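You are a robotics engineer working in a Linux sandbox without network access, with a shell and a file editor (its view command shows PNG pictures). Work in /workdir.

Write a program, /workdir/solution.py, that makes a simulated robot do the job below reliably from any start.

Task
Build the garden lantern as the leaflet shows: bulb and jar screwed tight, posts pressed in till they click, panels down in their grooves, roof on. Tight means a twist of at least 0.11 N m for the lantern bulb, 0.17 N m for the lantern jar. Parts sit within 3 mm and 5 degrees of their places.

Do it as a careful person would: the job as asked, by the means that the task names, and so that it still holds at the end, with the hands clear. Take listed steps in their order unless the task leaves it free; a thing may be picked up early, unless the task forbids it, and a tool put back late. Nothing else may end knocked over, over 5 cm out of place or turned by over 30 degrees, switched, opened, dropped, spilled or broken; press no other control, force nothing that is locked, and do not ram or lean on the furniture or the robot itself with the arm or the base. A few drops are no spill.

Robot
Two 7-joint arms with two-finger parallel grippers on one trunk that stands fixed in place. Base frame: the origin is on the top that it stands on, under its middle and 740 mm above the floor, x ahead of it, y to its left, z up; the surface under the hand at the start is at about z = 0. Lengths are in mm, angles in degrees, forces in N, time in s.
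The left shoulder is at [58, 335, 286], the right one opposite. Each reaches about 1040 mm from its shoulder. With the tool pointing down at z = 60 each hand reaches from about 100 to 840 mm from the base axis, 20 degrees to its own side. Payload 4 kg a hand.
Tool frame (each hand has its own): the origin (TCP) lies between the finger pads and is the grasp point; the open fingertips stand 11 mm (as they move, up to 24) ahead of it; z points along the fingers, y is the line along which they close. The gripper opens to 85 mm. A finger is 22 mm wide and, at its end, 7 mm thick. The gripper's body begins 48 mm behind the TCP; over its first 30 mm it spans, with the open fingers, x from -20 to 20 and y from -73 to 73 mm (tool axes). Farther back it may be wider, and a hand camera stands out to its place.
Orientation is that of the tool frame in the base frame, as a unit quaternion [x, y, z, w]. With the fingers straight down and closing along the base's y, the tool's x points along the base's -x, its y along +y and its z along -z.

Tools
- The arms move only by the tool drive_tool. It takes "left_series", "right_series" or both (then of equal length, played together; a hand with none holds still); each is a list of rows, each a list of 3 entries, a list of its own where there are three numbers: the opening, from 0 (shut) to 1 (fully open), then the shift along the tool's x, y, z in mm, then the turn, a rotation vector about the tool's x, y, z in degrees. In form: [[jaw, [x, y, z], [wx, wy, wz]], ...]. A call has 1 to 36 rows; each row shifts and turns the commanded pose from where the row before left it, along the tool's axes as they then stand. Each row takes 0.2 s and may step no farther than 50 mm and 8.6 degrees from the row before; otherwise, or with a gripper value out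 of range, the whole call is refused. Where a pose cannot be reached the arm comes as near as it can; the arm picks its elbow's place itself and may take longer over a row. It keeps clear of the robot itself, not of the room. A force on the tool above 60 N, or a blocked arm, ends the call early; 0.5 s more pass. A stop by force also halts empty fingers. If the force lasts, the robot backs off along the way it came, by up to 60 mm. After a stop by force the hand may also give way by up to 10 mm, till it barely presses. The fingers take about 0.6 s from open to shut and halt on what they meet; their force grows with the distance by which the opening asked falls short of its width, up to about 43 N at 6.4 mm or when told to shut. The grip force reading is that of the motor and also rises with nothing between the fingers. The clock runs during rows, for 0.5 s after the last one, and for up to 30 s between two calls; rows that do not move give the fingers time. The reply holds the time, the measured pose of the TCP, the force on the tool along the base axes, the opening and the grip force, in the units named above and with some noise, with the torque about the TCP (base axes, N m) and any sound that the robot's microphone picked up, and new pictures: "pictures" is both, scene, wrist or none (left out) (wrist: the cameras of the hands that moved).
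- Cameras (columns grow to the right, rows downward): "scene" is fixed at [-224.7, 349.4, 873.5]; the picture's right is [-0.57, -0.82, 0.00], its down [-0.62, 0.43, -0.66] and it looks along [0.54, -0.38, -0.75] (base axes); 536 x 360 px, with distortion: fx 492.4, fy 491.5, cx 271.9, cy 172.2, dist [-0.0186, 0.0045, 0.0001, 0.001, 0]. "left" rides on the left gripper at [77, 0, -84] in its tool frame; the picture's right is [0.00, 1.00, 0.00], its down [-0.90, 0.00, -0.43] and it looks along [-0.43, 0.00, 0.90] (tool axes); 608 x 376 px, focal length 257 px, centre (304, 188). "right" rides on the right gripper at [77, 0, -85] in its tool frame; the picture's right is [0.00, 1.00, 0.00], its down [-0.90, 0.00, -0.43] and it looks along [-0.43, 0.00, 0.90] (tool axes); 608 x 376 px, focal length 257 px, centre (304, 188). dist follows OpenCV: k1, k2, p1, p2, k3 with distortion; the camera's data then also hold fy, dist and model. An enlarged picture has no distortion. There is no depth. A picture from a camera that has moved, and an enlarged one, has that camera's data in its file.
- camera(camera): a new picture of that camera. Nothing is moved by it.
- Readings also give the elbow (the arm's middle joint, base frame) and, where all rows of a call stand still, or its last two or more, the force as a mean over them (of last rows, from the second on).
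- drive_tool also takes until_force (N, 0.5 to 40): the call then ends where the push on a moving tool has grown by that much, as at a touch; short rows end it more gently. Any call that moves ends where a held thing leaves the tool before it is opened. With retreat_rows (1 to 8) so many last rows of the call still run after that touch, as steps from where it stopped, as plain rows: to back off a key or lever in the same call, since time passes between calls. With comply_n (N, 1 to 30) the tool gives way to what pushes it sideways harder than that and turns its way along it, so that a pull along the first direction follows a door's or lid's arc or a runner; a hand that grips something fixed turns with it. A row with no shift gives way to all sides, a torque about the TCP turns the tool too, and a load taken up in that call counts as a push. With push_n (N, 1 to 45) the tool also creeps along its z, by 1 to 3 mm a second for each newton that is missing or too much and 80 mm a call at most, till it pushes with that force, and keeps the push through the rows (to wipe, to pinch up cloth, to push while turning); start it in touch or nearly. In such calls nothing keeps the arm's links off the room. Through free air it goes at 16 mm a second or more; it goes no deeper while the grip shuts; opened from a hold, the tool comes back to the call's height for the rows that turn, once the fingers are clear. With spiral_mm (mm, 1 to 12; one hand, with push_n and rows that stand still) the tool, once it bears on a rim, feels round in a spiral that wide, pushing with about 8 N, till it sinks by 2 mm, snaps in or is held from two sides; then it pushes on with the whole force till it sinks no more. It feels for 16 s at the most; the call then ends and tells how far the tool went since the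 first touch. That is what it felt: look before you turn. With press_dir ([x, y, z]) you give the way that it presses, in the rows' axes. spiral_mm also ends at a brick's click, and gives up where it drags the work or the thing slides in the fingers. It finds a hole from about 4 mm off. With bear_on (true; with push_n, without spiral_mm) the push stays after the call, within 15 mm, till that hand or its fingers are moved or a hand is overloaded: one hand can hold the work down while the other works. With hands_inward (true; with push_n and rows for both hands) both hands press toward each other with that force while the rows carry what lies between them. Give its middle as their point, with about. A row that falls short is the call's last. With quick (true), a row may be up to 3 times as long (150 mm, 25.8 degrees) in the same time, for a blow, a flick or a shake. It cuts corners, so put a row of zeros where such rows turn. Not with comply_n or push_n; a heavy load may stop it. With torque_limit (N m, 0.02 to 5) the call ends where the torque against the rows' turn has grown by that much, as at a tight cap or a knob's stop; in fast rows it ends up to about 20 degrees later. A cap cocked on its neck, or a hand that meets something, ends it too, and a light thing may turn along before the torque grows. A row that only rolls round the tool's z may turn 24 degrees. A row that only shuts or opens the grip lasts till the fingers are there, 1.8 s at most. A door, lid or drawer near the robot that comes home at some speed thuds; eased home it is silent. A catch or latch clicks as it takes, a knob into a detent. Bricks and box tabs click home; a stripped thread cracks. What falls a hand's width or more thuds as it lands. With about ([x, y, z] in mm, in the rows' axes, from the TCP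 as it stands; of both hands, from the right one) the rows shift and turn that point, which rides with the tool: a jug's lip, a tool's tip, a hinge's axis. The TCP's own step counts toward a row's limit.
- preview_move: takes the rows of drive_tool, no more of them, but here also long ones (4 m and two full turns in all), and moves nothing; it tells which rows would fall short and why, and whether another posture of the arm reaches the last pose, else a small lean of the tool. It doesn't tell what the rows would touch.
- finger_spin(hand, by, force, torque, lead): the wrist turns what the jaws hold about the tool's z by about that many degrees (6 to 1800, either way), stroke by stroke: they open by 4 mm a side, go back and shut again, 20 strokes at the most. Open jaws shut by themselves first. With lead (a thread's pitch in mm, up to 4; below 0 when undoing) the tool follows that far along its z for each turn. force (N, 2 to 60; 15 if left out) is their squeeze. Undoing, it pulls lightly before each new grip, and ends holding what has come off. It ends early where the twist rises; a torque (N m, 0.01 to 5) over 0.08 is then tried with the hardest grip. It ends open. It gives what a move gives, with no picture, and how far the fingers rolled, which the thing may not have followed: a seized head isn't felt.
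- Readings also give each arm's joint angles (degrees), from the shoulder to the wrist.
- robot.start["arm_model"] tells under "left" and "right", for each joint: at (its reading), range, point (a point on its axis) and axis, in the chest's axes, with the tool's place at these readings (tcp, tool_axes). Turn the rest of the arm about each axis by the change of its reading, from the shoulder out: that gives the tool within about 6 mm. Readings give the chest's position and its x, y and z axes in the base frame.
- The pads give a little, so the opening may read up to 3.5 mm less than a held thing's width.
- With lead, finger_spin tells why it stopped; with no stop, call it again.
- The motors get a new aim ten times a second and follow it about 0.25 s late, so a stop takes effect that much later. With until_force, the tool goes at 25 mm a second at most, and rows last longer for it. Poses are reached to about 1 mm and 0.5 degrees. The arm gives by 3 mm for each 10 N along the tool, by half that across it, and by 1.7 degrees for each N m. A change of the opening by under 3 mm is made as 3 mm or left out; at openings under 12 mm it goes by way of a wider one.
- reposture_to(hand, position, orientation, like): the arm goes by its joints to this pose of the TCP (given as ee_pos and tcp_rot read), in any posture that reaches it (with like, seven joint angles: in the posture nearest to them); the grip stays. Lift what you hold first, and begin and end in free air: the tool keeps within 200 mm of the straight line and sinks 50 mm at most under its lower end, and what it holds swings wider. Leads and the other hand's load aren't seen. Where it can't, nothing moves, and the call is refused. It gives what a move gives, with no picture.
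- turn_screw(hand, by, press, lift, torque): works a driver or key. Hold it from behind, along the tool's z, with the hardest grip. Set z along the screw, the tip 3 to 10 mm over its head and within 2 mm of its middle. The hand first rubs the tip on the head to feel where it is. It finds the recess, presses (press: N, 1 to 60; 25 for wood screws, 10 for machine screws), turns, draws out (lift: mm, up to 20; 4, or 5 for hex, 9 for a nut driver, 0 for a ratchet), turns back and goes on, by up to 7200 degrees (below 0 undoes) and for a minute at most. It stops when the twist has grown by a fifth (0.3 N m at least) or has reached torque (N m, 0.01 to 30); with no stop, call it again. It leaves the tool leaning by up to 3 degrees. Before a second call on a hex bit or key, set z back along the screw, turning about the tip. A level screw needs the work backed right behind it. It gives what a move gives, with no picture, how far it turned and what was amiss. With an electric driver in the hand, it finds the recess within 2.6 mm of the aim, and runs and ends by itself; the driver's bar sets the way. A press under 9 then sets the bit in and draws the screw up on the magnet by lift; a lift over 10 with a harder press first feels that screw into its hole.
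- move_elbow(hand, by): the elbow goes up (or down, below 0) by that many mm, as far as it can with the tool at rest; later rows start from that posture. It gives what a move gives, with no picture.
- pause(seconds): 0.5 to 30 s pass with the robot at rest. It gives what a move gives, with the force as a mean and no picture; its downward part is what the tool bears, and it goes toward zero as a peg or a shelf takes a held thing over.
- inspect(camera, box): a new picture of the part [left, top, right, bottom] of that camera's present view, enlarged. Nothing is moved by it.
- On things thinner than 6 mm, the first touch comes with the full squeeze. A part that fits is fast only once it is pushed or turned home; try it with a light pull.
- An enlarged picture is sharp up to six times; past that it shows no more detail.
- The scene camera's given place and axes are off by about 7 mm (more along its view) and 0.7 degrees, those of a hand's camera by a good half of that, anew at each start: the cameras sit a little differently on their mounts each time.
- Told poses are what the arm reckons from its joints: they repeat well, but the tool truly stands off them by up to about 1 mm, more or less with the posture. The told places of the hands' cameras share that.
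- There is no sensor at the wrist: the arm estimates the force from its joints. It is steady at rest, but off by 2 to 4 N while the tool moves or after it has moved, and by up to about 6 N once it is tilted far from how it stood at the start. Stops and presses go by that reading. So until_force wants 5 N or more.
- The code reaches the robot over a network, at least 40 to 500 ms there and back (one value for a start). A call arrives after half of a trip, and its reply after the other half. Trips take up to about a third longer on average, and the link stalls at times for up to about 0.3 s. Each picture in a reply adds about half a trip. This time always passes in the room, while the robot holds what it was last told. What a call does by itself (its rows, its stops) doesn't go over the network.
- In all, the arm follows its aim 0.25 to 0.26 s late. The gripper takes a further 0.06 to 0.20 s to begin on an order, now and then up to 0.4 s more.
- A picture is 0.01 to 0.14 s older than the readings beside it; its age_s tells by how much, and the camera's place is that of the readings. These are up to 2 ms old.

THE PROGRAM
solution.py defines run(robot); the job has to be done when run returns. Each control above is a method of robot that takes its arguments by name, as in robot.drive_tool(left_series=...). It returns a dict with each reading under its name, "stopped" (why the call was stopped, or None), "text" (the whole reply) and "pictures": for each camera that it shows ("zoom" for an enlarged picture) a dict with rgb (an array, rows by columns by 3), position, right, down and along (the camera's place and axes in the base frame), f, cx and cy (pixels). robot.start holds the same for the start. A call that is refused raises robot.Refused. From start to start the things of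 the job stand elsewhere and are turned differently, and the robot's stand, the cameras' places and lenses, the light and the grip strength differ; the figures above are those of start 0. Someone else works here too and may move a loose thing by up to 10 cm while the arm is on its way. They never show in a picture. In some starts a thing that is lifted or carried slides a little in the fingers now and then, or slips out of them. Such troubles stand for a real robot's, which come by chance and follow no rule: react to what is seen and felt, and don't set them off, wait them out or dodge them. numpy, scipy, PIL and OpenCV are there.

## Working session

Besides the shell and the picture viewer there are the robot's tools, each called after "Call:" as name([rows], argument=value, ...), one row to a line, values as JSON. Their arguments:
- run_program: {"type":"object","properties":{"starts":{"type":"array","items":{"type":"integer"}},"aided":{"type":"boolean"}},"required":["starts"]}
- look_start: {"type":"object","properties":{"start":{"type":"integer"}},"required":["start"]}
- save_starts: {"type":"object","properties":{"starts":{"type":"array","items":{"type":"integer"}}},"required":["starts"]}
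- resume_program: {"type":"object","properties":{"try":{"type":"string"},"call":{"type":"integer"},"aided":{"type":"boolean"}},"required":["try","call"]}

Start 0 reads:
clock: 0.0
left_ee_pos: [498.2, 215.6, 260.8]
left_tcp_rot: [0.0, 1.0, 0.0, -0.001]
left_contact_force: [0.0, 0.0, 0.0]
left_torque: [0.0, 0.0, 0.0]
left_grip_width: 85.0
left_finger_force: 0.0
left_joint angles: [-18.8, 31.5, -54.1, 86.4, 25.9, 75.4, 142.2]
left_elbow: [260.8, 407.1, 647.0]
right_ee_pos: [488.0, -239.5, 281.1]
right_tcp_rot: [0.0, 1.0, 0.001, 0.001]
right_contact_force: [0.0, 0.0, 0.0]
right_torque: [0.0, 0.0, 0.0]
right_grip_width: 85.0
right_finger_force: 0.1
right_joint angles: [-30.4, 37.2, -74.2, 86.7, 35.9, 83.1, 135.0]
right_elbow: [271.0, -464.9, 625.0]
chest position: [0.1, -0.0, 285.8]
chest axes: [[1.0, 0.0004, 0.0], [-0.0004, 1.0, 0.0], [0.0, 0.0, 1.0]]
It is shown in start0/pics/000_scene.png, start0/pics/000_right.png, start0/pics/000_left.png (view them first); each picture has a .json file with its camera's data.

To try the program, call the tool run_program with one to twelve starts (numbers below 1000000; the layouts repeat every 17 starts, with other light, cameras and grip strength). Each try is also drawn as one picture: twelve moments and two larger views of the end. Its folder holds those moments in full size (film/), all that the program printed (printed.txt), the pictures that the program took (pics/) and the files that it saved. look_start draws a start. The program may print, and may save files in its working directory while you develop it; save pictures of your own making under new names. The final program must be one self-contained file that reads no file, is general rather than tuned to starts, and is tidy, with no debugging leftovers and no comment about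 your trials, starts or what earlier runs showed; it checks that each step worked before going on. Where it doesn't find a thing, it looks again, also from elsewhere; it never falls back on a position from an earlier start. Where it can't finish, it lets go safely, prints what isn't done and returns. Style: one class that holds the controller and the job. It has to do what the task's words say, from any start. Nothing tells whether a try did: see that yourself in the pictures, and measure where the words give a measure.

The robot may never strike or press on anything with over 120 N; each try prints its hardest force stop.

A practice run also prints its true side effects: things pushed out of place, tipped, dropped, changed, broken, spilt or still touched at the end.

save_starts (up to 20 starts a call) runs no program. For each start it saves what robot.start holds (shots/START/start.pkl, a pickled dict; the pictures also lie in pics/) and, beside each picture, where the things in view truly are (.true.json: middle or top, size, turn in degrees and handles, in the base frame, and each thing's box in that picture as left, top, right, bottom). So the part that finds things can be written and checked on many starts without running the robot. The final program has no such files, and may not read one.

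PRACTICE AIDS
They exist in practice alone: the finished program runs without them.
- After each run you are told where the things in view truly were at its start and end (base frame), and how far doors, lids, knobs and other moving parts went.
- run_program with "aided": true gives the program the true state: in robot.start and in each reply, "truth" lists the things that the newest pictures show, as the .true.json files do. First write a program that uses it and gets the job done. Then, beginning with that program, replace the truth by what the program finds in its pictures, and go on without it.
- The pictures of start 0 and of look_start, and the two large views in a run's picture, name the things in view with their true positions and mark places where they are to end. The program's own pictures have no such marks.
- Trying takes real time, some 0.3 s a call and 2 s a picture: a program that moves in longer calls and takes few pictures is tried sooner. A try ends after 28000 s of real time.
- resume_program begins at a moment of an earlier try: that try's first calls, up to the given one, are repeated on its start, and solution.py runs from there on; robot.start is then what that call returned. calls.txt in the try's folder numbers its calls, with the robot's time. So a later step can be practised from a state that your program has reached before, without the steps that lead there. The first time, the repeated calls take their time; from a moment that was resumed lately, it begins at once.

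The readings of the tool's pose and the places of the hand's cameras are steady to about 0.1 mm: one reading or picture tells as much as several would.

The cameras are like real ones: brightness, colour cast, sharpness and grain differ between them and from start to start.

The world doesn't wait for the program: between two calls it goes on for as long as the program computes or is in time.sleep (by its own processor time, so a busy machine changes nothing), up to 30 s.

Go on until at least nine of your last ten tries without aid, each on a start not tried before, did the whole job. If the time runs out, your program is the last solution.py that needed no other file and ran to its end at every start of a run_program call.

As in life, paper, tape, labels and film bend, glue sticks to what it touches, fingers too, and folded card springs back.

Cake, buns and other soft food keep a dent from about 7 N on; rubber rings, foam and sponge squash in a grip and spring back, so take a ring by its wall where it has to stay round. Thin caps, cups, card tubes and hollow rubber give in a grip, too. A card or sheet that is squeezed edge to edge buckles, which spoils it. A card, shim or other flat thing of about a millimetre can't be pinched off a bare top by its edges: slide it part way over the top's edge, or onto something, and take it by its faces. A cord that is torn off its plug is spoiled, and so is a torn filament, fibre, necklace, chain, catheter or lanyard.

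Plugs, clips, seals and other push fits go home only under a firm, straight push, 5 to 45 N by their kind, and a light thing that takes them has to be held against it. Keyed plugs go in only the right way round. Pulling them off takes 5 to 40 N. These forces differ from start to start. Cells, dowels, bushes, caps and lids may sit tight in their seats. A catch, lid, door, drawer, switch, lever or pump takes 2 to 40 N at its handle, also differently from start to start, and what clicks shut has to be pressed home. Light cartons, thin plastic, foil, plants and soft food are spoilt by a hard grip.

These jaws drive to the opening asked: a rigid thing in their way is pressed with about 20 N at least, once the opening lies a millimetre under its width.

```bash
cd /workdir; ls -laR . | head -60; cat start0/pics/*.json; nproc; free -g; python -V
```

```text
.:
total 16
drwxr-xr-x  4 agent agent 4096 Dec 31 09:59 .
drwxr-xr-x 22 root  root  4096 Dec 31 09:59 ..
drwxr-xr-x  2 agent agent 4096 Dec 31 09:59 pics
drwxr-xr-x  3 agent agent 4096 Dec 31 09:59 start0

./pics:
total 8
drwxr-xr-x 2 agent agent 4096 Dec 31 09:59 .
drwxr-xr-x 4 agent agent 4096 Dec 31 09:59 ..

./start0:
total 12
drwxr-xr-x 3 agent agent 4096 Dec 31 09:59 .
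drwxr-xr-x 4 agent agent 4096 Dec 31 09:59 ..
drwxr-xr-x 2 agent agent 4096 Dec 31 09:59 pics

./start0/pics:
total 944
drwxr-xr-x 2 agent agent   4096 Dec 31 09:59 .
drwxr-xr-x 3 agent agent   4096 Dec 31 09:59 ..
-rw-r--r-- 1 agent agent    191 Jan  1  1970 000_left.json
-rw-r--r-- 1 agent agent 287619 Jan  1  1970 000_left.png
-rw-r--r-- 1 agent agent    193 Jan  1  1970 000_right.json
-rw-r--r-- 1 agent agent 339566 Jan  1  1970 000_right.png
-rw-r--r-- 1 agent agent    270 Jan  1  1970 000_scene.json
-rw-r--r-- 1 agent agent 312792 Jan  1  1970 000_scene.png
{"position": [421.6, 214.9, 344.7], "right": [0.0008, 1.0, 0.0005], "down": [0.9029, -0.001, 0.4298], "along": [0.4298, 0.0001, -0.9029], "f": 257.4, "cx": 304.0, "cy": 188.0, "age_s": 0.051}{"position": [411.0, -239.7, 366.7], "right": [0.0009, 1.0, 0.0019], "down": [0.9023, -0.0015, 0.4313], "along": [0.4313, 0.0013, -0.9023], "f": 257.4, "cx": 304.0, "cy": 188.0, "age_s": 0.019}{"position": [-224.7, 349.4, 873.5], "right": [-0.5709, -0.821, 0.0], "down": [-0.619, 0.4305, -0.6569], "along": [0.5393, -0.375, -0.754], "f": 492.4, "cx": 271.9, "cy": 172.2, "fy": 491.5, "dist": [-0.0186, 0.0045, 0.0001, 0.001, 0], "model": "radial", "age_s": 0.105}2
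               total        used        free      shared  buff/cache   available
Mem:               3           0           3           0           0           3
Swap:              0           0           0
Python 3.13.15
```

View /workdir/start0/pics/000_scene.png

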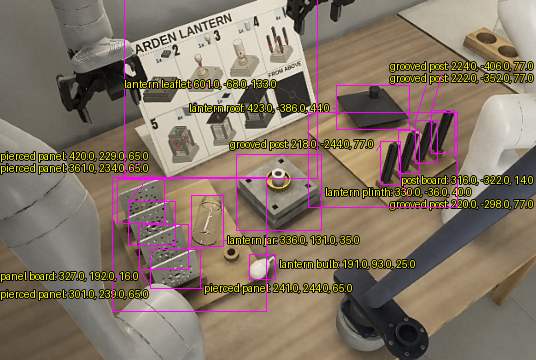

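View /workdir/start0/pics/000_right.png

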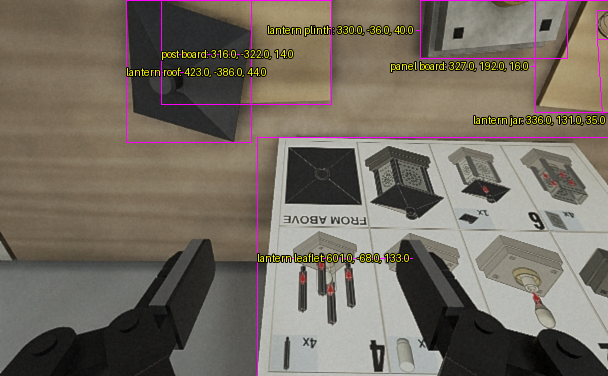

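View /workdir/start0/pics/000_left.png

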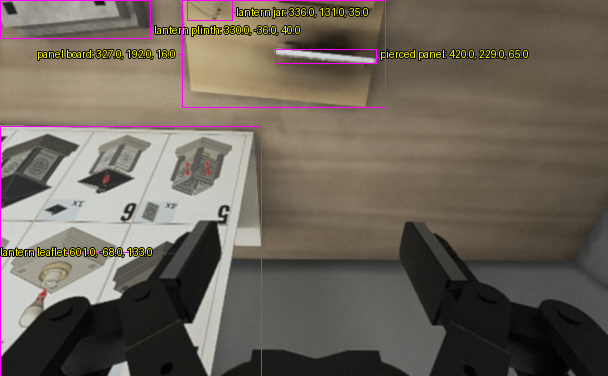

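Call:
save_starts(starts=[0,1,2,3,4,5,6,7,8,9,10,11,12,13,14,15,16])

```text
shots/0: start.pkl, pics/000_scene.true.json, pics/000_right.true.json, pics/000_left.true.json
shots/1: start.pkl, pics/000_scene.true.json, pics/000_right.true.json, pics/000_left.true.json
shots/2: start.pkl, pics/000_scene.true.json, pics/000_right.true.json, pics/000_left.true.json
shots/3: start.pkl, pics/000_scene.true.json, pics/000_right.true.json, pics/000_left.true.json
shots/4: start.pkl, pics/000_scene.true.json, pics/000_right.true.json, pics/000_left.true.json
shots/5: start.pkl, pics/000_scene.true.json, pics/000_right.true.json, pics/000_left.true.json
shots/6: start.pkl, pics/000_scene.true.json, pics/000_right.true.json, pics/000_left.true.json
shots/7: start.pkl, pics/000_scene.true.json, pics/000_right.true.json, pics/000_left.true.json
shots/8: start.pkl, pics/000_scene.true.json, pics/000_right.true.json, pics/000_left.true.json
shots/9: start.pkl, pics/000_scene.true.json, pics/000_right.true.json, pics/000_left.true.json
shots/10: start.pkl, pics/000_scene.true.json, pics/000_right.true.json, pics/000_left.true.json
shots/11: start.pkl, pics/000_scene.true.json, pics/000_right.true.json, pics/000_left.true.json
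shots/12: start.pkl, pics/000_scene.true.json, pics/000_right.true.json, pics/000_left.true.json
shots/13: start.pkl, pics/000_scene.true.json, pics/000_right.true.json, pics/000_left.true.json
shots/14: start.pkl, pics/000_scene.true.json, pics/000_right.true.json, pics/000_left.true.json
shots/15: start.pkl, pics/000_scene.true.json, pics/000_right.true.json, pics/000_left.true.json
shots/16: start.pkl, pics/000_scene.true.json, pics/000_right.true.json, pics/000_left.true.json
```

```bash
cd /workdir; ls -R shots | head -30; cat shots/0/pics/*scene*.true.json
```

```text
shots:
0
1
10
11
12
13
14
15
16
2
3
4
5
6
7
8
9

shots/0:
pics
start.pkl

shots/0/pics:
000_left.json
000_left.png
000_left.true.json
000_right.json
000_right.png
000_right.true.json
{"time_s": 0.0, "things": [{"name": "lantern plinth", "centre": [330.0, -36.0, 40.0], "size": [132.0, 132.0, 79.0], "yaw": 95.0, "tilt": 0, "foot_top_z": [0.0, 79.0], "box": [236, 154, 321, 230]}, {"name": "pierced panel", "centre": [241.0, 244.0, 65.0], "size": [81.0, 3.0, 112.0], "yaw": -95.0, "tilt": 0, "foot_top_z": [9.0, 121.0], "box": [150, 249, 200, 288]}, {"name": "pierced panel", "centre": [301.0, 239.0, 65.0], "size": [81.0, 3.0, 112.0], "yaw": -95.0, "tilt": 0, "foot_top_z": [9.0, 121.0], "box": [139, 224, 188, 269]}, {"name": "pierced panel", "centre": [361.0, 234.0, 65.0], "size": [81.0, 3.0, 112.0], "yaw": -95.0, "tilt": 0, "foot_top_z": [9.0, 121.0], "box": [128, 201, 175, 245]}, {"name": "pierced panel", "centre": [420.0, 229.0, 65.0], "size": [81.0, 3.0, 112.0], "yaw": -95.0, "tilt": 0, "foot_top_z": [9.0, 121.0], "box": [117, 179, 164, 223]}, {"name": "lantern roof", "centre": [423.0, -386.0, 44.0], "size": [136.0, 136.0, 71.0], "yaw": -106.0, "tilt": 7, "foot_top_z": [-2.0, 90.0], "box": [336, 85, 409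, 129]}, {"name": "lantern bulb", "centre": [191.0, 93.0, 25.0], "size": [31.0, 31.0, 62.0], "yaw": -166.0, "tilt": 90, "foot_top_z": [3.0, 46.0], "box": [249, 254, 275, 279]}, {"name": "lantern jar", "centre": [336.0, 131.0, 35.0], "size": [52.0, 52.0, 95.0], "yaw": 51.0, "tilt": 90, "foot_top_z": [4.0, 66.0], "box": [191, 195, 223, 246]}, {"name": "grooved post", "centre": [218.0, -244.0, 77.0], "size": [16.0, 16.0, 133.0], "yaw": -88.0, "tilt": 0, "foot_top_z": [10.0, 143.0], "box": [380, 141, 400, 184]}, {"name": "grooved post", "centre": [220.0, -298.0, 77.0], "size": [16.0, 16.0, 133.0], "yaw": -88.0, "tilt": 0, "foot_top_z": [10.0, 143.0], "box": [398, 130, 419, 173]}, {"name": "grooved post", "centre": [222.0, -352.0, 77.0], "size": [16.0, 16.0, 133.0], "yaw": -88.0, "tilt": 0, "foot_top_z": [10.0, 143.0], "box": [415, 120, 437, 163]}, {"name": "grooved post", "centre": [224.0, -406.0, 77.0], "size": [16.0, 16.0, 133.0], "yaw": -88.0, "tilt": 0, "foot_top_z": [10.0, 143.0], "box": [431, 110, 454, 153]}, {"name": "lantern leaflet", "centre": [601.0, -68.0, 133.0], "size": [420.0, 193.0, 265.0], "yaw": -91.0, "tilt": 0, "foot_top_z": [0.0, 265.0], "box": [124, -9, 317, 178]}, {"name": "panel board", "centre": [327.0, 192.0, 16.0], "size": [220.0, 280.0, 31.0], "yaw": -95.0, "tilt": 0, "foot_top_z": [0.0, 31.0], "box": [112, 177, 266, 311]}, {"name": "post board", "centre": [316.0, -322.0, 14.0], "size": [220.0, 280.0, 28.0], "yaw": -88.0, "tilt": 0, "foot_top_z": [0.0, 28.0], "box": [308, 112, 457, 207]}]}
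```

```bash
cd /workdir; cat > show_truth.py <<'E'
import json,sys,pickle
for s in sys.argv[1:]:
    d={}
    for c in ['scene','left','right']:
        for t in json.load(open(f'shots/{s}/pics/000_{c}.true.json'))['things']:
            d[(t['name'],tuple(t.get('centre',t.get('top',[]))))]=t
    st=pickle.load(open(f'shots/{s}/start.pkl','rb'))
    print('==',s, st['left_ee_pos'],st['right_ee_pos'],st['chest position'] if 'chest position' in st else '', st['pictures']['scene']['position'])
    for k,t in d.items():
        print('  ',t['name'],t.get('centre'),t['size'],t['yaw'],t['tilt'],t['foot_top_z'],{a:b for a,b in t.items() if a not in('name','centre','size','yaw','tilt','foot_top_z','box')} or '')
E
python show_truth.py 1 2 3 4 5 6 7 8 9 10 11 12 13 14 15 16 | sed 's/\.0//g'; python -c "
import pickle
d=pickle.load(open('shots/0/start.pkl','rb'))
for k,v in d.items():
    if k!='pictures': print(k,v)
for k,v in d['pictures'].items(): print(k,{a:b for a,b in v.items() if a!='rgb'})
"
```

```text
== 1 [440.7, 130.9, 339.6] [432.5, -157.4, 305.8] [-0.1, 0.1, 285.8] [ -372.7 -1160.2  1193. ]
   lantern plinth [388, -64, 40] [132, 132, 79] 99 0 [0, 79] 
   pierced panel [248, 255, 65] [81, 3, 112] -87 0 [9, 121] 
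   pierced panel [308, 258, 65] [81, 3, 112] -87 0 [9, 121] 
   pierced panel [368, 261, 65] [81, 3, 112] -87 0 [9, 121] 
   pierced panel [428, 265, 65] [81, 3, 112] -87 0 [9, 121] 
   lantern roof [368, -330, 45] [136, 136, 71] 7 0 [9, 80] 
   lantern bulb [298, 105, 25] [31, 31, 62] -38 90 [9, 40] 
   lantern jar [319, 45, 26] [52, 52, 95] 39 90 [-5, 56] 
   grooved post [242, -218, 77] [16, 16, 133] -96 0 [10, 143] 
   grooved post [236, -272, 77] [16, 16, 133] -96 0 [10, 143] 
   grooved post [230, -325, 77] [16, 16, 133] -96 0 [10, 143] 
   grooved post [224, -379, 77] [16, 16, 133] -96 0 [10, 143] 
   lantern leaflet [613, -74, 133] [420, 193, 265] -89 0 [0, 265] 
   post board [328, -309, 14] [220, 280, 28] -96 0 [0, 28] 
   panel board [340, 215, 16] [220, 280, 31] -87 0 [0, 31] 
== 2 [444.6, 312.9, 294.8] [428.6, -166.4, 335] [-0.1, 0.3, 285.8] [ -82.3  171.  1013.5]
   lantern plinth [233, -8, 40] [132, 132, 79] -141 0 [0, 79] 
   pierced panel [182, 261, 65] [81, 3, 112] -92 0 [9, 121] 
   pierced panel [242, 259, 65] [81, 3, 112] -92 0 [9, 121] 
   pierced panel [302, 257, 65] [81, 3, 112] -92 0 [9, 121] 
   pierced panel [362, 255, 65] [81, 3, 112] -92 0 [9, 121] 
   lantern roof [325, -190, 45] [136, 136, 71] 85 0 [9, 80] 
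   lantern bulb [168, 147, 24] [31, 31, 62] -25 90 [8, 41] 
   lantern jar [323, 127, 35] [52, 52, 95] -64 90 [4, 66] 
   grooved post [195, -209, 77] [16, 16, 133] -90 0 [10, 143] 
   grooved post [195, -263, 77] [16, 16, 133] -90 0 [10, 143] 
   grooved post [195, -317, 77] [16, 16, 133] -90 0 [10, 143] 
   grooved post [195, -371, 77] [16, 16, 133] -90 0 [10, 143] 
   lantern leaflet [560, -29, 133] [420, 193, 265] -91 0 [0, 265] 
   panel board [271, 213, 16] [220, 280, 31] -92 0 [0, 31] 
   post board [290, -290, 14] [220, 280, 28] -90 0 [0, 28] 
== 3 [475.3, 263.3, 270.2] [438.8, -137.3, 306.1] [-0.1, 0.1, 285.9] [-126.   338.7  936.8]
   lantern plinth [307, -39, 40] [132, 132, 79] -93 0 [0, 79] 
   pierced panel [258, 318, 65] [81, 3, 112] -106 0 [9, 121] 
   pierced panel [315, 301, 65] [81, 3, 112] -106 0 [9, 121] 
   pierced panel [373, 285, 65] [81, 3, 112] -106 0 [9, 121] 
   pierced panel [431, 269, 65] [81, 3, 112] -106 0 [9, 121] 
   lantern roof [352, -352, 45] [136, 136, 71] -15 0 [9, 80] 
   lantern bulb [301, 159, 25] [31, 31, 62] -14 90 [3, 46] 
   lantern jar [411, 139, 35] [52, 52, 95] 43 90 [4, 66] 
   grooved post [203, -214, 77] [16, 16, 133] -84 0 [10, 143] 
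   grooved post [209, -267, 77] [16, 16, 133] -84 0 [10, 143] 
   grooved post [215, -321, 77] [16, 16, 133] -84 0 [10, 143] 
   grooved post [220, -375, 77] [16, 16, 133] -84 0 [10, 143] 
   lantern leaflet [606, -58, 133] [420, 193, 265] -91 0 [0, 265] 
   panel board [332, 250, 16] [220, 280, 31] -106 0 [0, 31] 
   post board [306, -284, 14] [220, 280, 28] -84 0 [0, 28] 
== 4 [455.3, 430.7, 329.8] [374, -40.8, 304.9] [-0.1, 0.1, 285.8] [ -33.8   97.1 1027.2]
   lantern plinth [298, 92, 40] [132, 132, 79] -120 0 [0, 79] 
   pierced panel [228, 373, 65] [81, 3, 112] -83 0 [9, 121] 
   pierced panel [287, 381, 65] [81, 3, 112] -83 0 [9, 121] 
   pierced panel [347, 389, 65] [81, 3, 112] -83 0 [9, 121] 
   pierced panel [406, 397, 65] [81, 3, 112] -83 0 [9, 121] 
   lantern roof [375, -140, 45] [136, 136, 71] 48 0 [9, 80] 
   lantern bulb [474, 226, 15] [31, 31, 62] -38 90 [-6, 37] 
   lantern jar [371, 276, 57] [52, 52, 95] -83 0 [9, 104] 
   grooved post [239, -126, 77] [16, 16, 133] -94 0 [10, 143] 
   grooved post [236, -180, 77] [16, 16, 133] -94 0 [10, 143] 
   grooved post [232, -234, 77] [16, 16, 133] -94 0 [10, 143] 
   grooved post [229, -288, 77] [16, 16, 133] -94 0 [10, 143] 
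   lantern leaflet [608, 51, 133] [420, 193, 265] -88 0 [0, 265] 
   post board [329, -213, 14] [220, 280, 28] -94 0 [0, 28] 
   panel board [323, 340, 16] [220, 280, 31] -83 0 [0, 31] 
== 5 [480.6, 253.3, 267.4] [482.9, -250.1, 311.9] [0.3, 0.1, 285.8] [ -791.5 -1571.4  1329.9]
   lantern plinth [370, -70, 40] [132, 132, 79] -74 0 [0, 79] 
   pierced panel [252, 301, 65] [81, 3, 112] -96 0 [9, 121] 
   pierced panel [311, 295, 65] [81, 3, 112] -96 0 [9, 121] 
   pierced panel [371, 289, 65] [81, 3, 112] -96 0 [9, 121] 
   pierced panel [431, 283, 65] [81, 3, 112] -96 0 [9, 121] 
   lantern roof [380, -373, 45] [136, 136, 71] 173 0 [9, 80] 
   lantern bulb [444, 155, 25] [31, 31, 62] 143 90 [4, 45] 
   lantern jar [305, 160, 35] [52, 52, 95] 106 90 [4, 65] 
   grooved post [224, -242, 77] [16, 16, 133] -95 0 [10, 143] 
   grooved post [219, -296, 77] [16, 16, 133] -95 0 [10, 143] 
   grooved post [214, -350, 77] [16, 16, 133] -95 0 [10, 143] 
   grooved post [209, -404, 77] [16, 16, 133] -95 0 [10, 143] 
   panel board [337, 247, 16] [220, 280, 31] -96 0 [0, 31] 
   lantern leaflet [616, -36, 133] [420, 193, 265] -91 0 [0, 265] 
   post board [311, -332, 14] [220, 280, 28] -95 0 [0, 28] 
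== 6 [403.9, 479.7, 313] [375.9, 28.3, 274.6] [0.1, -0.1, 285.8] [-145.    24.  1061.3]
   lantern plinth [292, 51, 40] [132, 132, 79] -46 0 [0, 79] 
   pierced panel [248, 375, 65] [81, 3, 112] -88 0 [9, 121] 
   pierced panel [308, 378, 65] [81, 3, 112] -88 0 [9, 121] 
   pierced panel [368, 380, 65] [81, 3, 112] -88 0 [9, 121] 
   pierced panel [428, 383, 65] [81, 3, 112] -88 0 [9, 121] 
   lantern roof [357, -303, 44] [136, 136, 71] 68 6 [-2, 89] 
   lantern bulb [284, 289, 25] [31, 31, 62] -118 90 [9, 40] 
   lantern jar [409, 258, 35] [52, 52, 95] -161 91 [2, 67] 
   grooved post [208, -113, 77] [16, 16, 133] -86 0 [10, 143] 
   grooved post [212, -167, 77] [16, 16, 133] -86 0 [10, 143] 
   grooved post [215, -221, 77] [16, 16, 133] -86 0 [10, 143] 
   grooved post [219, -275, 77] [16, 16, 133] -86 0 [10, 143] 
   lantern leaflet [603, 29, 133] [420, 193, 265] -91 0 [0, 265] 
   panel board [340, 334, 16] [220, 280, 31] -88 0 [0, 31] 
   post board [308, -188, 14] [220, 280, 28] -86 0 [0, 28] 
== 7 [446.2, 309.6, 348.3] [365.8, -89.1, 360.7] [-0, 0.1, 285.8] [ -655.8 -1486.   1565.8]
   lantern plinth [270, -40, 40] [132, 132, 79] 32 0 [0, 79] 
   pierced panel [242, 248, 65] [81, 3, 112] -92 0 [9, 121] 
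   pierced panel [302, 245, 65] [81, 3, 112] -92 0 [9, 121] 
   pierced panel [362, 243, 65] [81, 3, 112] -92 0 [9, 121] 
   pierced panel [422, 240, 65] [81, 3, 112] -92 0 [9, 121] 
   lantern roof [364, -378, 45] [136, 136, 71] -25 0 [9, 80] 
   lantern bulb [299, 349, 14] [31, 31, 62] 104 75 [-15, 43] 
   lantern jar [202, 126, 35] [52, 52, 95] 1 90 [4, 66] 
   grooved post [208, -240, 77] [16, 16, 133] -77 0 [10, 143] 
   grooved post [221, -292, 77] [16, 16, 133] -77 0 [10, 143] 
   grooved post [234, -345, 77] [16, 16, 133] -77 0 [10, 143] 
   grooved post [246, -397, 77] [16, 16, 133] -77 0 [10, 143] 
   lantern leaflet [606, -40, 133] [420, 193, 265] -89 0 [0, 265] 
   panel board [330, 199, 16] [220, 280, 31] -92 0 [0, 31] 
   post board [320, -297, 14] [220, 280, 28] -77 0 [0, 28] 
== 8 [508.4, 366.8, 306.8] [439.8, -133.6, 319.5] [-0.1, -0.2, 285.8] [  -1.2   18.4 1044.4]
   lantern plinth [283, 5, 40] [132, 132, 79] 118 0 [0, 79] 
   pierced panel [248, 292, 65] [81, 3, 112] -87 0 [9, 121] 
   pierced panel [308, 296, 65] [81, 3, 112] -87 0 [9, 121] 
   pierced panel [368, 299, 65] [81, 3, 112] -87 0 [9, 121] 
   pierced panel [428, 302, 65] [81, 3, 112] -87 0 [9, 121] 
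   lantern roof [365, -203, 45] [136, 136, 71] -109 0 [9, 80] 
   lantern bulb [490, 122, 15] [31, 31, 62] -51 90 [-3, 33] 
   lantern jar [375, 170, 35] [52, 52, 95] -19 90 [0, 70] 
   grooved post [219, -143, 77] [16, 16, 133] -90 0 [10, 143] 
   grooved post [219, -197, 77] [16, 16, 133] -90 0 [10, 143] 
   grooved post [219, -251, 77] [16, 16, 133] -90 0 [10, 143] 
   grooved post [220, -305, 77] [16, 16, 133] -90 0 [10, 143] 
   lantern leaflet [616, 63, 133] [420, 193, 265] -89 0 [0, 265] 
   post board [314, -224, 14] [220, 280, 28] -90 0 [0, 28] 
   panel board [341, 253, 16] [220, 280, 31] -87 0 [0, 31] 
== 9 [408.1, 359.6, 341.5] [376.5, -5.7, 259.6] [0.2, -0.1, 286] [ -14.5  122.6 1037.8]
   lantern plinth [301, 23, 40] [132, 132, 79] -13 0 [0, 79] 
   pierced panel [200, 355, 65] [81, 3, 112] -90 0 [9, 121] 
   pierced panel [260, 355, 65] [81, 3, 112] -90 0 [9, 121] 
   pierced panel [320, 355, 65] [81, 3, 112] -90 0 [9, 121] 
   pierced panel [380, 355, 65] [81, 3, 112] -90 0 [9, 121] 
   lantern roof [300, -254, 45] [136, 136, 71] -13 0 [9, 80] 
   lantern bulb [215, 275, 24] [31, 31, 62] 100 90 [6, 42] 
   lantern jar [213, 129, 26] [52, 52, 95] -96 90 [-9, 61] 
   grooved post [175, -141, 77] [16, 16, 133] -87 0 [10, 143] 
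   grooved post [178, -195, 77] [16, 16, 133] -87 0 [10, 143] 
   grooved post [181, -249, 77] [16, 16, 133] -87 0 [10, 143] 
   grooved post [184, -303, 77] [16, 16, 133] -87 0 [10, 143] 
   lantern leaflet [557, -55, 133] [420, 193, 265] -87 0 [0, 265] 
   post board [274, -217, 14] [220, 280, 28] -87 0 [0, 28] 
   panel board [290, 310, 16] [220, 280, 31] -90 0 [0, 31] 
== 10 [418.8, 190.7, 333.3] [443.2, -123.5, 292.1] [0, -0, 285.9] [-60.3 322.7 895.7]
   lantern plinth [273, -12, 40] [132, 132, 79] -104 0 [0, 79] 
   pierced panel [235, 260, 65] [81, 3, 112] -90 0 [9, 121] 
   pierced panel [295, 259, 65] [81, 3, 112] -90 0 [9, 121] 
   pierced panel [355, 259, 65] [81, 3, 112] -90 0 [9, 121] 
   pierced panel [415, 259, 65] [81, 3, 112] -90 0 [9, 121] 
   lantern roof [371, -233, 45] [136, 136, 71] -131 0 [9, 80] 
   lantern bulb [205, 143, 25] [31, 31, 62] 99 90 [4, 45] 
   lantern jar [607, 213, 26] [52, 52, 95] 174 90 [-11, 63] 
   grooved post [241, -219, 77] [16, 16, 133] -90 0 [10, 143] 
   grooved post [242, -273, 77] [16, 16, 133] -90 0 [10, 143] 
   grooved post [242, -327, 77] [16, 16, 133] -90 0 [10, 143] 
   grooved post [242, -381, 77] [16, 16, 133] -90 0 [10, 143] 
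   lantern leaflet [604, -45, 133] [420, 193, 265] -87 0 [0, 265] 
   panel board [325, 214, 16] [220, 280, 31] -90 0 [0, 31] 
   post board [337, -300, 14] [220, 280, 28] -90 0 [0, 28] 
== 11 [486.5, 242.3, 282.6] [493.3, -228.3, 316.8] [0, -0.1, 285.7] [-83.8 404.  872.4]
   lantern plinth [340, -50, 40] [132, 132, 79] -37 0 [0, 79] 
   pierced panel [229, 259, 65] [81, 3, 112] -90 0 [9, 121] 
   pierced panel [289, 259, 65] [81, 3, 112] -90 0 [9, 121] 
   pierced panel [349, 259, 65] [81, 3, 112] -90 0 [9, 121] 
   pierced panel [409, 259, 65] [81, 3, 112] -90 0 [9, 121] 
   lantern roof [347, -396, 45] [136, 136, 71] -170 0 [9, 80] 
   lantern bulb [228, 110, 24] [31, 31, 62] 108 90 [6, 42] 
   lantern jar [433, 37, 26] [52, 52, 95] -85 90 [-10, 62] 
   grooved post [211, -226, 77] [16, 16, 133] -97 0 [10, 143] 
   grooved post [205, -279, 77] [16, 16, 133] -97 0 [10, 143] 
   grooved post [199, -333, 77] [16, 16, 133] -97 0 [10, 143] 
   grooved post [193, -387, 77] [16, 16, 133] -97 0 [10, 143] 
   lantern leaflet [606, -76, 133] [420, 193, 265] -91 0 [0, 265] 
   panel board [319, 214, 16] [220, 280, 31] -90 0 [0, 31] 
   post board [297, -317, 14] [220, 280, 28] -97 0 [0, 28] 
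== 12 [490.5, 233.5, 298.1] [500, -214, 258.2] [-0, 0.3, 285.8] [-146.   310.2  883.7]
   lantern plinth [284, -48, 40] [132, 132, 79] -60 0 [0, 79] 
   pierced panel [254, 262, 65] [81, 3, 112] -93 0 [9, 121] 
   pierced panel [314, 258, 65] [81, 3, 112] -93 0 [9, 121] 
   pierced panel [374, 255, 65] [81, 3, 112] -93 0 [9, 121] 
   pierced panel [433, 252, 65] [81, 3, 112] -93 0 [9, 121] 
   lantern roof [316, -394, 45] [136, 136, 71] 122 0 [9, 80] 
   lantern bulb [100, 14, 16] [31, 31, 62] -145 90 [0, 31] 
   lantern jar [451, 148, 35] [52, 52, 95] 154 90 [4, 66] 
   grooved post [257, -203, 77] [16, 16, 133] -111 0 [10, 143] 
   grooved post [238, -253, 77] [16, 16, 133] -111 0 [10, 143] 
   grooved post [218, -304, 77] [16, 16, 133] -111 0 [10, 143] 
   grooved post [199, -354, 77] [16, 16, 133] -111 0 [10, 143] 
   lantern leaflet [617, -37, 133] [420, 193, 265] -89 0 [0, 265] 
   panel board [341, 212, 16] [220, 280, 31] -93 0 [0, 31] 
   post board [317, -313, 14] [220, 280, 28] -111 0 [0, 28] 
== 13 [435.6, 148.3, 351.5] [433.6, -155.1, 262.8] [0.1, -0.1, 285.9] [-89.4 315.8 904.4]
   lantern plinth [374, -48, 40] [132, 132, 79] 22 0 [0, 79] 
   pierced panel [235, 242, 65] [81, 3, 112] -88 0 [9, 121] 
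   pierced panel [295, 245, 65] [81, 3, 112] -88 0 [9, 121] 
   pierced panel [355, 247, 65] [81, 3, 112] -88 0 [9, 121] 
   pierced panel [415, 250, 65] [81, 3, 112] -88 0 [9, 121] 
   lantern roof [342, -320, 45] [136, 136, 71] 51 0 [9, 80] 
   lantern bulb [429, 160, 25] [31, 31, 62] -91 90 [3, 46] 
   lantern jar [309, 152, 35] [52, 52, 95] 54 90 [6, 63] 
   grooved post [226, -240, 77] [16, 16, 133] -100 0 [10, 143] 
   grooved post [217, -293, 77] [16, 16, 133] -100 0 [10, 143] 
   grooved post [208, -346, 77] [16, 16, 133] -100 0 [10, 143] 
   grooved post [199, -400, 77] [16, 16, 133] -100 0 [10, 143] 
   lantern leaflet [605, 4, 133] [420, 193, 265] -92 0 [0, 265] 
   post board [306, -336, 14] [220, 280, 28] -100 0 [0, 28] 
   panel board [327, 201, 16] [220, 280, 31] -88 0 [0, 31] 
== 14 [444.5, 117.8, 293.9] [468.1, -276.7, 275.3] [-0, 0.1, 285.9] [ -495.8 -1742.5  1229.7]
   lantern plinth [315, -82, 40] [132, 132, 79] -93 0 [0, 79] 
   pierced panel [177, 190, 65] [81, 3, 112] -85 0 [9, 121] 
   pierced panel [236, 195, 65] [81, 3, 112] -85 0 [9, 121] 
   pierced panel [296, 201, 65] [81, 3, 112] -85 0 [9, 121] 
   pierced panel [356, 206, 65] [81, 3, 112] -85 0 [9, 121] 
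   lantern roof [340, -264, 45] [136, 136, 71] -85 0 [9, 80] 
   lantern bulb [394, 67, 24] [31, 31, 62] 146 90 [6, 42] 
   grooved post [185, -254, 77] [16, 16, 133] -96 0 [10, 143] 
   grooved post [179, -308, 77] [16, 16, 133] -96 0 [10, 143] 
   grooved post [173, -361, 77] [16, 16, 133] -96 0 [10, 143] 
   grooved post [167, -415, 77] [16, 16, 133] -96 0 [10, 143] 
   lantern leaflet [563, -57, 133] [420, 193, 265] -90 0 [0, 265] 
   panel board [270, 153, 16] [220, 280, 31] -85 0 [0, 31] 
   post board [270, -345, 14] [220, 280, 28] -96 0 [0, 28] 
== 15 [468.3, 383, 344.1] [455.7, -62.8, 257.9] [-0.1, -0.1, 285.8] [ -34.4  -81.9 1084.1]
   lantern plinth [299, 4, 40] [132, 132, 79] -166 0 [0, 79] 
   pierced panel [195, 283, 65] [81, 3, 112] -90 0 [9, 121] 
   pierced panel [255, 282, 65] [81, 3, 112] -90 0 [9, 121] 
   pierced panel [315, 282, 65] [81, 3, 112] -90 0 [9, 121] 
   pierced panel [375, 282, 65] [81, 3, 112] -90 0 [9, 121] 
   lantern roof [330, -196, 45] [136, 136, 71] 142 0 [9, 80] 
   lantern bulb [78, 99, 16] [31, 31, 62] 48 90 [-6, 37] 
   lantern jar [304, 101, 27] [52, 52, 95] -14 87 [-2, 56] 
   grooved post [197, -151, 77] [16, 16, 133] -94 0 [10, 143] 
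   grooved post [194, -204, 77] [16, 16, 133] -94 0 [10, 143] 
   grooved post [190, -258, 77] [16, 16, 133] -94 0 [10, 143] 
   grooved post [186, -312, 77] [16, 16, 133] -94 0 [10, 143] 
   lantern leaflet [563, 67, 133] [420, 193, 265] -89 0 [0, 265] 
   post board [286, -238, 14] [220, 280, 28] -94 0 [0, 28] 
   panel board [284, 237, 16] [220, 280, 31] -90 0 [0, 31] 
== 16 [432, 156.6, 267.1] [486.9, -242, 297] [-0.1, -0.2, 285.8] [-160.   412.6  819.9]
   lantern plinth [288, -102, 40] [132, 132, 79] -90 0 [0, 79] 
   pierced panel [251, 181, 65] [81, 3, 112] -98 0 [9, 121] 
   pierced panel [311, 172, 65] [81, 3, 112] -98 0 [9, 121] 
   pierced panel [370, 163, 65] [81, 3, 112] -98 0 [9, 121] 
   pierced panel [429, 155, 65] [81, 3, 112] -98 0 [9, 121] 
   lantern roof [377, -346, 45] [136, 136, 71] 0 0 [9, 80] 
   lantern bulb [550, 239, 16] [31, 31, 62] -165 90 [-2, 33] 
   lantern jar [421, 6, 35] [52, 52, 95] 84 91 [2, 67] 
   grooved post [233, -327, 77] [16, 16, 133] -98 0 [10, 143] 
   grooved post [226, -381, 77] [16, 16, 133] -98 0 [10, 143] 
   grooved post [218, -434, 77] [16, 16, 133] -98 0 [10, 143] 
   grooved post [211, -488, 77] [16, 16, 133] -98 0 [10, 143] 
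   lantern leaflet [607, -136, 133] [420, 193, 265] -92 0 [0, 265] 
   panel board [334, 123, 16] [220, 280, 31] -98 0 [0, 31] 
   post board [316, -420, 14] [220, 280, 28] -98 0 [0, 28] 
stopped None
text clock: 0.0
left_ee_pos: [498.2, 215.6, 260.8]
left_tcp_rot: [0.0, 1.0, 0.0, -0.001]
left_contact_force: [0.0, 0.0, 0.0]
left_torque: [0.0, 0.0, 0.0]
left_grip_width: 85.0
left_finger_force: 0.0
left_joint angles: [-18.8, 31.5, -54.1, 86.4, 25.9, 75.4, 142.2]
left_elbow: [260.8, 407.1, 647.0]
right_ee_pos: [488.0, -239.5, 281.1]
right_tcp_rot: [0.0, 1.0, 0.001, 0.001]
right_contact_force: [0.0, 0.0, 0.0]
right_torque: [0.0, 0.0, 0.0]
right_grip_width: 85.0
right_finger_force: 0.1
right_joint angles: [-30.4, 37.2, -74.2, 86.7, 35.9, 83.1, 135.0]
right_elbow: [271.0, -464.9, 625.0]
chest position: [0.1, -0.0, 285.8]
chest axes: [[1.0, 0.0004, 0.0], [-0.0004, 1.0, 0.0], [0.0, 0.0, 1.0]]
clock 0.0
left_ee_pos [498.2, 215.6, 260.8]
left_tcp_rot [0.0, 1.0, 0.0, -0.001]
left_contact_force [0.0, 0.0, 0.0]
left_torque [0.0, 0.0, 0.0]
left_grip_width 85.0
left_finger_force 0.0
left_joint angles [-18.8, 31.5, -54.1, 86.4, 25.9, 75.4, 142.2]
left_elbow [260.8, 407.1, 647.0]
right_ee_pos [488.0, -239.5, 281.1]
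right_tcp_rot [0.0, 1.0, 0.001, 0.001]
right_contact_force [0.0, 0.0, 0.0]
right_torque [0.0, 0.0, 0.0]
right_grip_width 85.0
right_finger_force 0.1
right_joint angles [-30.4, 37.2, -74.2, 86.7, 35.9, 83.1, 135.0]
right_elbow [271.0, -464.9, 625.0]
chest position [0.1, -0.0, 285.8]
chest axes [[1.0, 0.0004, 0.0], [-0.0004, 1.0, 0.0], [0.0, 0.0, 1.0]]
arm_model {'left': {'at': [-18.84, 31.55, -54.09, 86.43, 25.94, 75.37, 142.22], 'range': [[-175.0, 175.0], [-126.0, 126.0], [-175.0, 175.0], [2.0, 145.0], [-175.0, 175.0], [-117.0, 117.0], [-175.0, 175.0]], 'point': [[60.0, 330.0, -128.3], [58.3, 335.1, 0.0], [160.4, 376.7, 179.3], [261.6, 407.3, 361.3], [417.9, 278.6, 311.2], [498.7, 215.6, 284.4], [498.5, 215.5, 116.9]], 'axis': [[0.0, 0.0, -1.0], [-0.323, 0.9464, 0.0], [0.4952, 0.169, 0.8522], [0.4638, 0.7781, -0.4237], [0.7641, -0.5934, -0.2533], [0.6132, 0.7899, -0.0006], [-0.0009, 0.0, -1.0]], 'slides': [False, False, False, False, False, False, False], 'tcp': [498.3, 215.5, -25.1], 'tool_axes': [[-1.0, 0.0008, 0.0009], [0.0008, 1.0, 0.0], [-0.0009, 0.0, -1.0]]}, 'right': {'at': [-30.41, 37.24, -74.21, 86.75, 35.91, 83.06, 135.0], 'range': [[-175.0, 175.0], [-126.0, 126.0], [-175.0, 175.0], [2.0, 145.0], [-175.0, 175.0], [-117.0, 117.0], [-175.0, 175.0]], 'point': [[60.0, -330.0, -128.3], [57.3, -334.6, 0.0], [163.9, -404.6, 167.5], [270.3, -465.1, 338.7], [413.4, -314.9, 317.6], [487.7, -240.4, 304.9], [487.8, -240.1, 137.5]], 'axis': [[0.0, 0.0, 1.0], [0.5062, 0.8624, 0.0], [-0.5219, 0.3063, -0.7961], [-0.5228, 0.6225, 0.5824], [-0.7025, -0.7016, 0.1193], [-0.7067, 0.7076, 0.0001], [-0.001, -0.0012, 1.0]], 'slides': [False, False, False, False, False, False, False], 'tcp': [487.9, -239.9, -4.6], 'tool_axes': [[-1.0, 0.0005, -0.001], [0.0005, 1.0, 0.0012], [0.001, 0.0012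, -1.0]]}}
scene {'position': array([-224.7,  349.4,  873.5]), 'right': array([-0.5709, -0.821 ,  0.    ]), 'down': array([-0.619 ,  0.4305, -0.6569]), 'along': array([ 0.5393, -0.375 , -0.754 ]), 'f': 492.4, 'cx': 271.9, 'cy': 172.2, 'fy': 491.5, 'dist': array([-0.0186,  0.0045,  0.0001,  0.001 ,  0.    ]), 'model': 'radial', 'age_s': 0.105}
right {'position': array([ 411. , -239.7,  366.7]), 'right': array([9.0e-04, 1.0e+00, 1.9e-03]), 'down': array([ 0.9023, -0.0015,  0.4313]), 'along': array([ 0.4313,  0.0013, -0.9023]), 'f': 257.4, 'cx': 304.0, 'cy': 188.0, 'age_s': 0.019}
left {'position': array([421.6, 214.9, 344.7]), 'right': array([8.e-04, 1.e+00, 5.e-04]), 'down': array([ 0.9029, -0.001 ,  0.4298]), 'along': array([ 4.298e-01,  1.000e-04, -9.029e-01]), 'f': 257.4, 'cx': 304.0, 'cy': 188.0, 'age_s': 0.051}
```

```bash
cd /workdir; mkdir -p v; python -c "
import pickle,numpy as np,cv2
ims=[pickle.load(open(f'shots/{s}/start.pkl','rb'))['pictures']['scene']['rgb'] for s in range(17)]
print([i.shape for i in ims])
ims.append(ims[0]*0)
for k in range(2):
  m=np.vstack([np.hstack(ims[k*9+r*3:k*9+r*3+3]) for r in range(3)])
  cv2.imwrite(f'v/scenes{k}.png',m[...,::-1])
"
```

```text
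[(360, 536, 3), (360, 536, 3), (360, 536, 3), (360, 536, 3), (360, 536, 3), (360, 536, 3), (360, 536, 3), (360, 536, 3), (360, 536, 3), (360, 536, 3), (360, 536, 3), (360, 536, 3), (360, 536, 3), (360, 536, 3), (360, 536, 3), (360, 536, 3), (360, 536, 3)]
```

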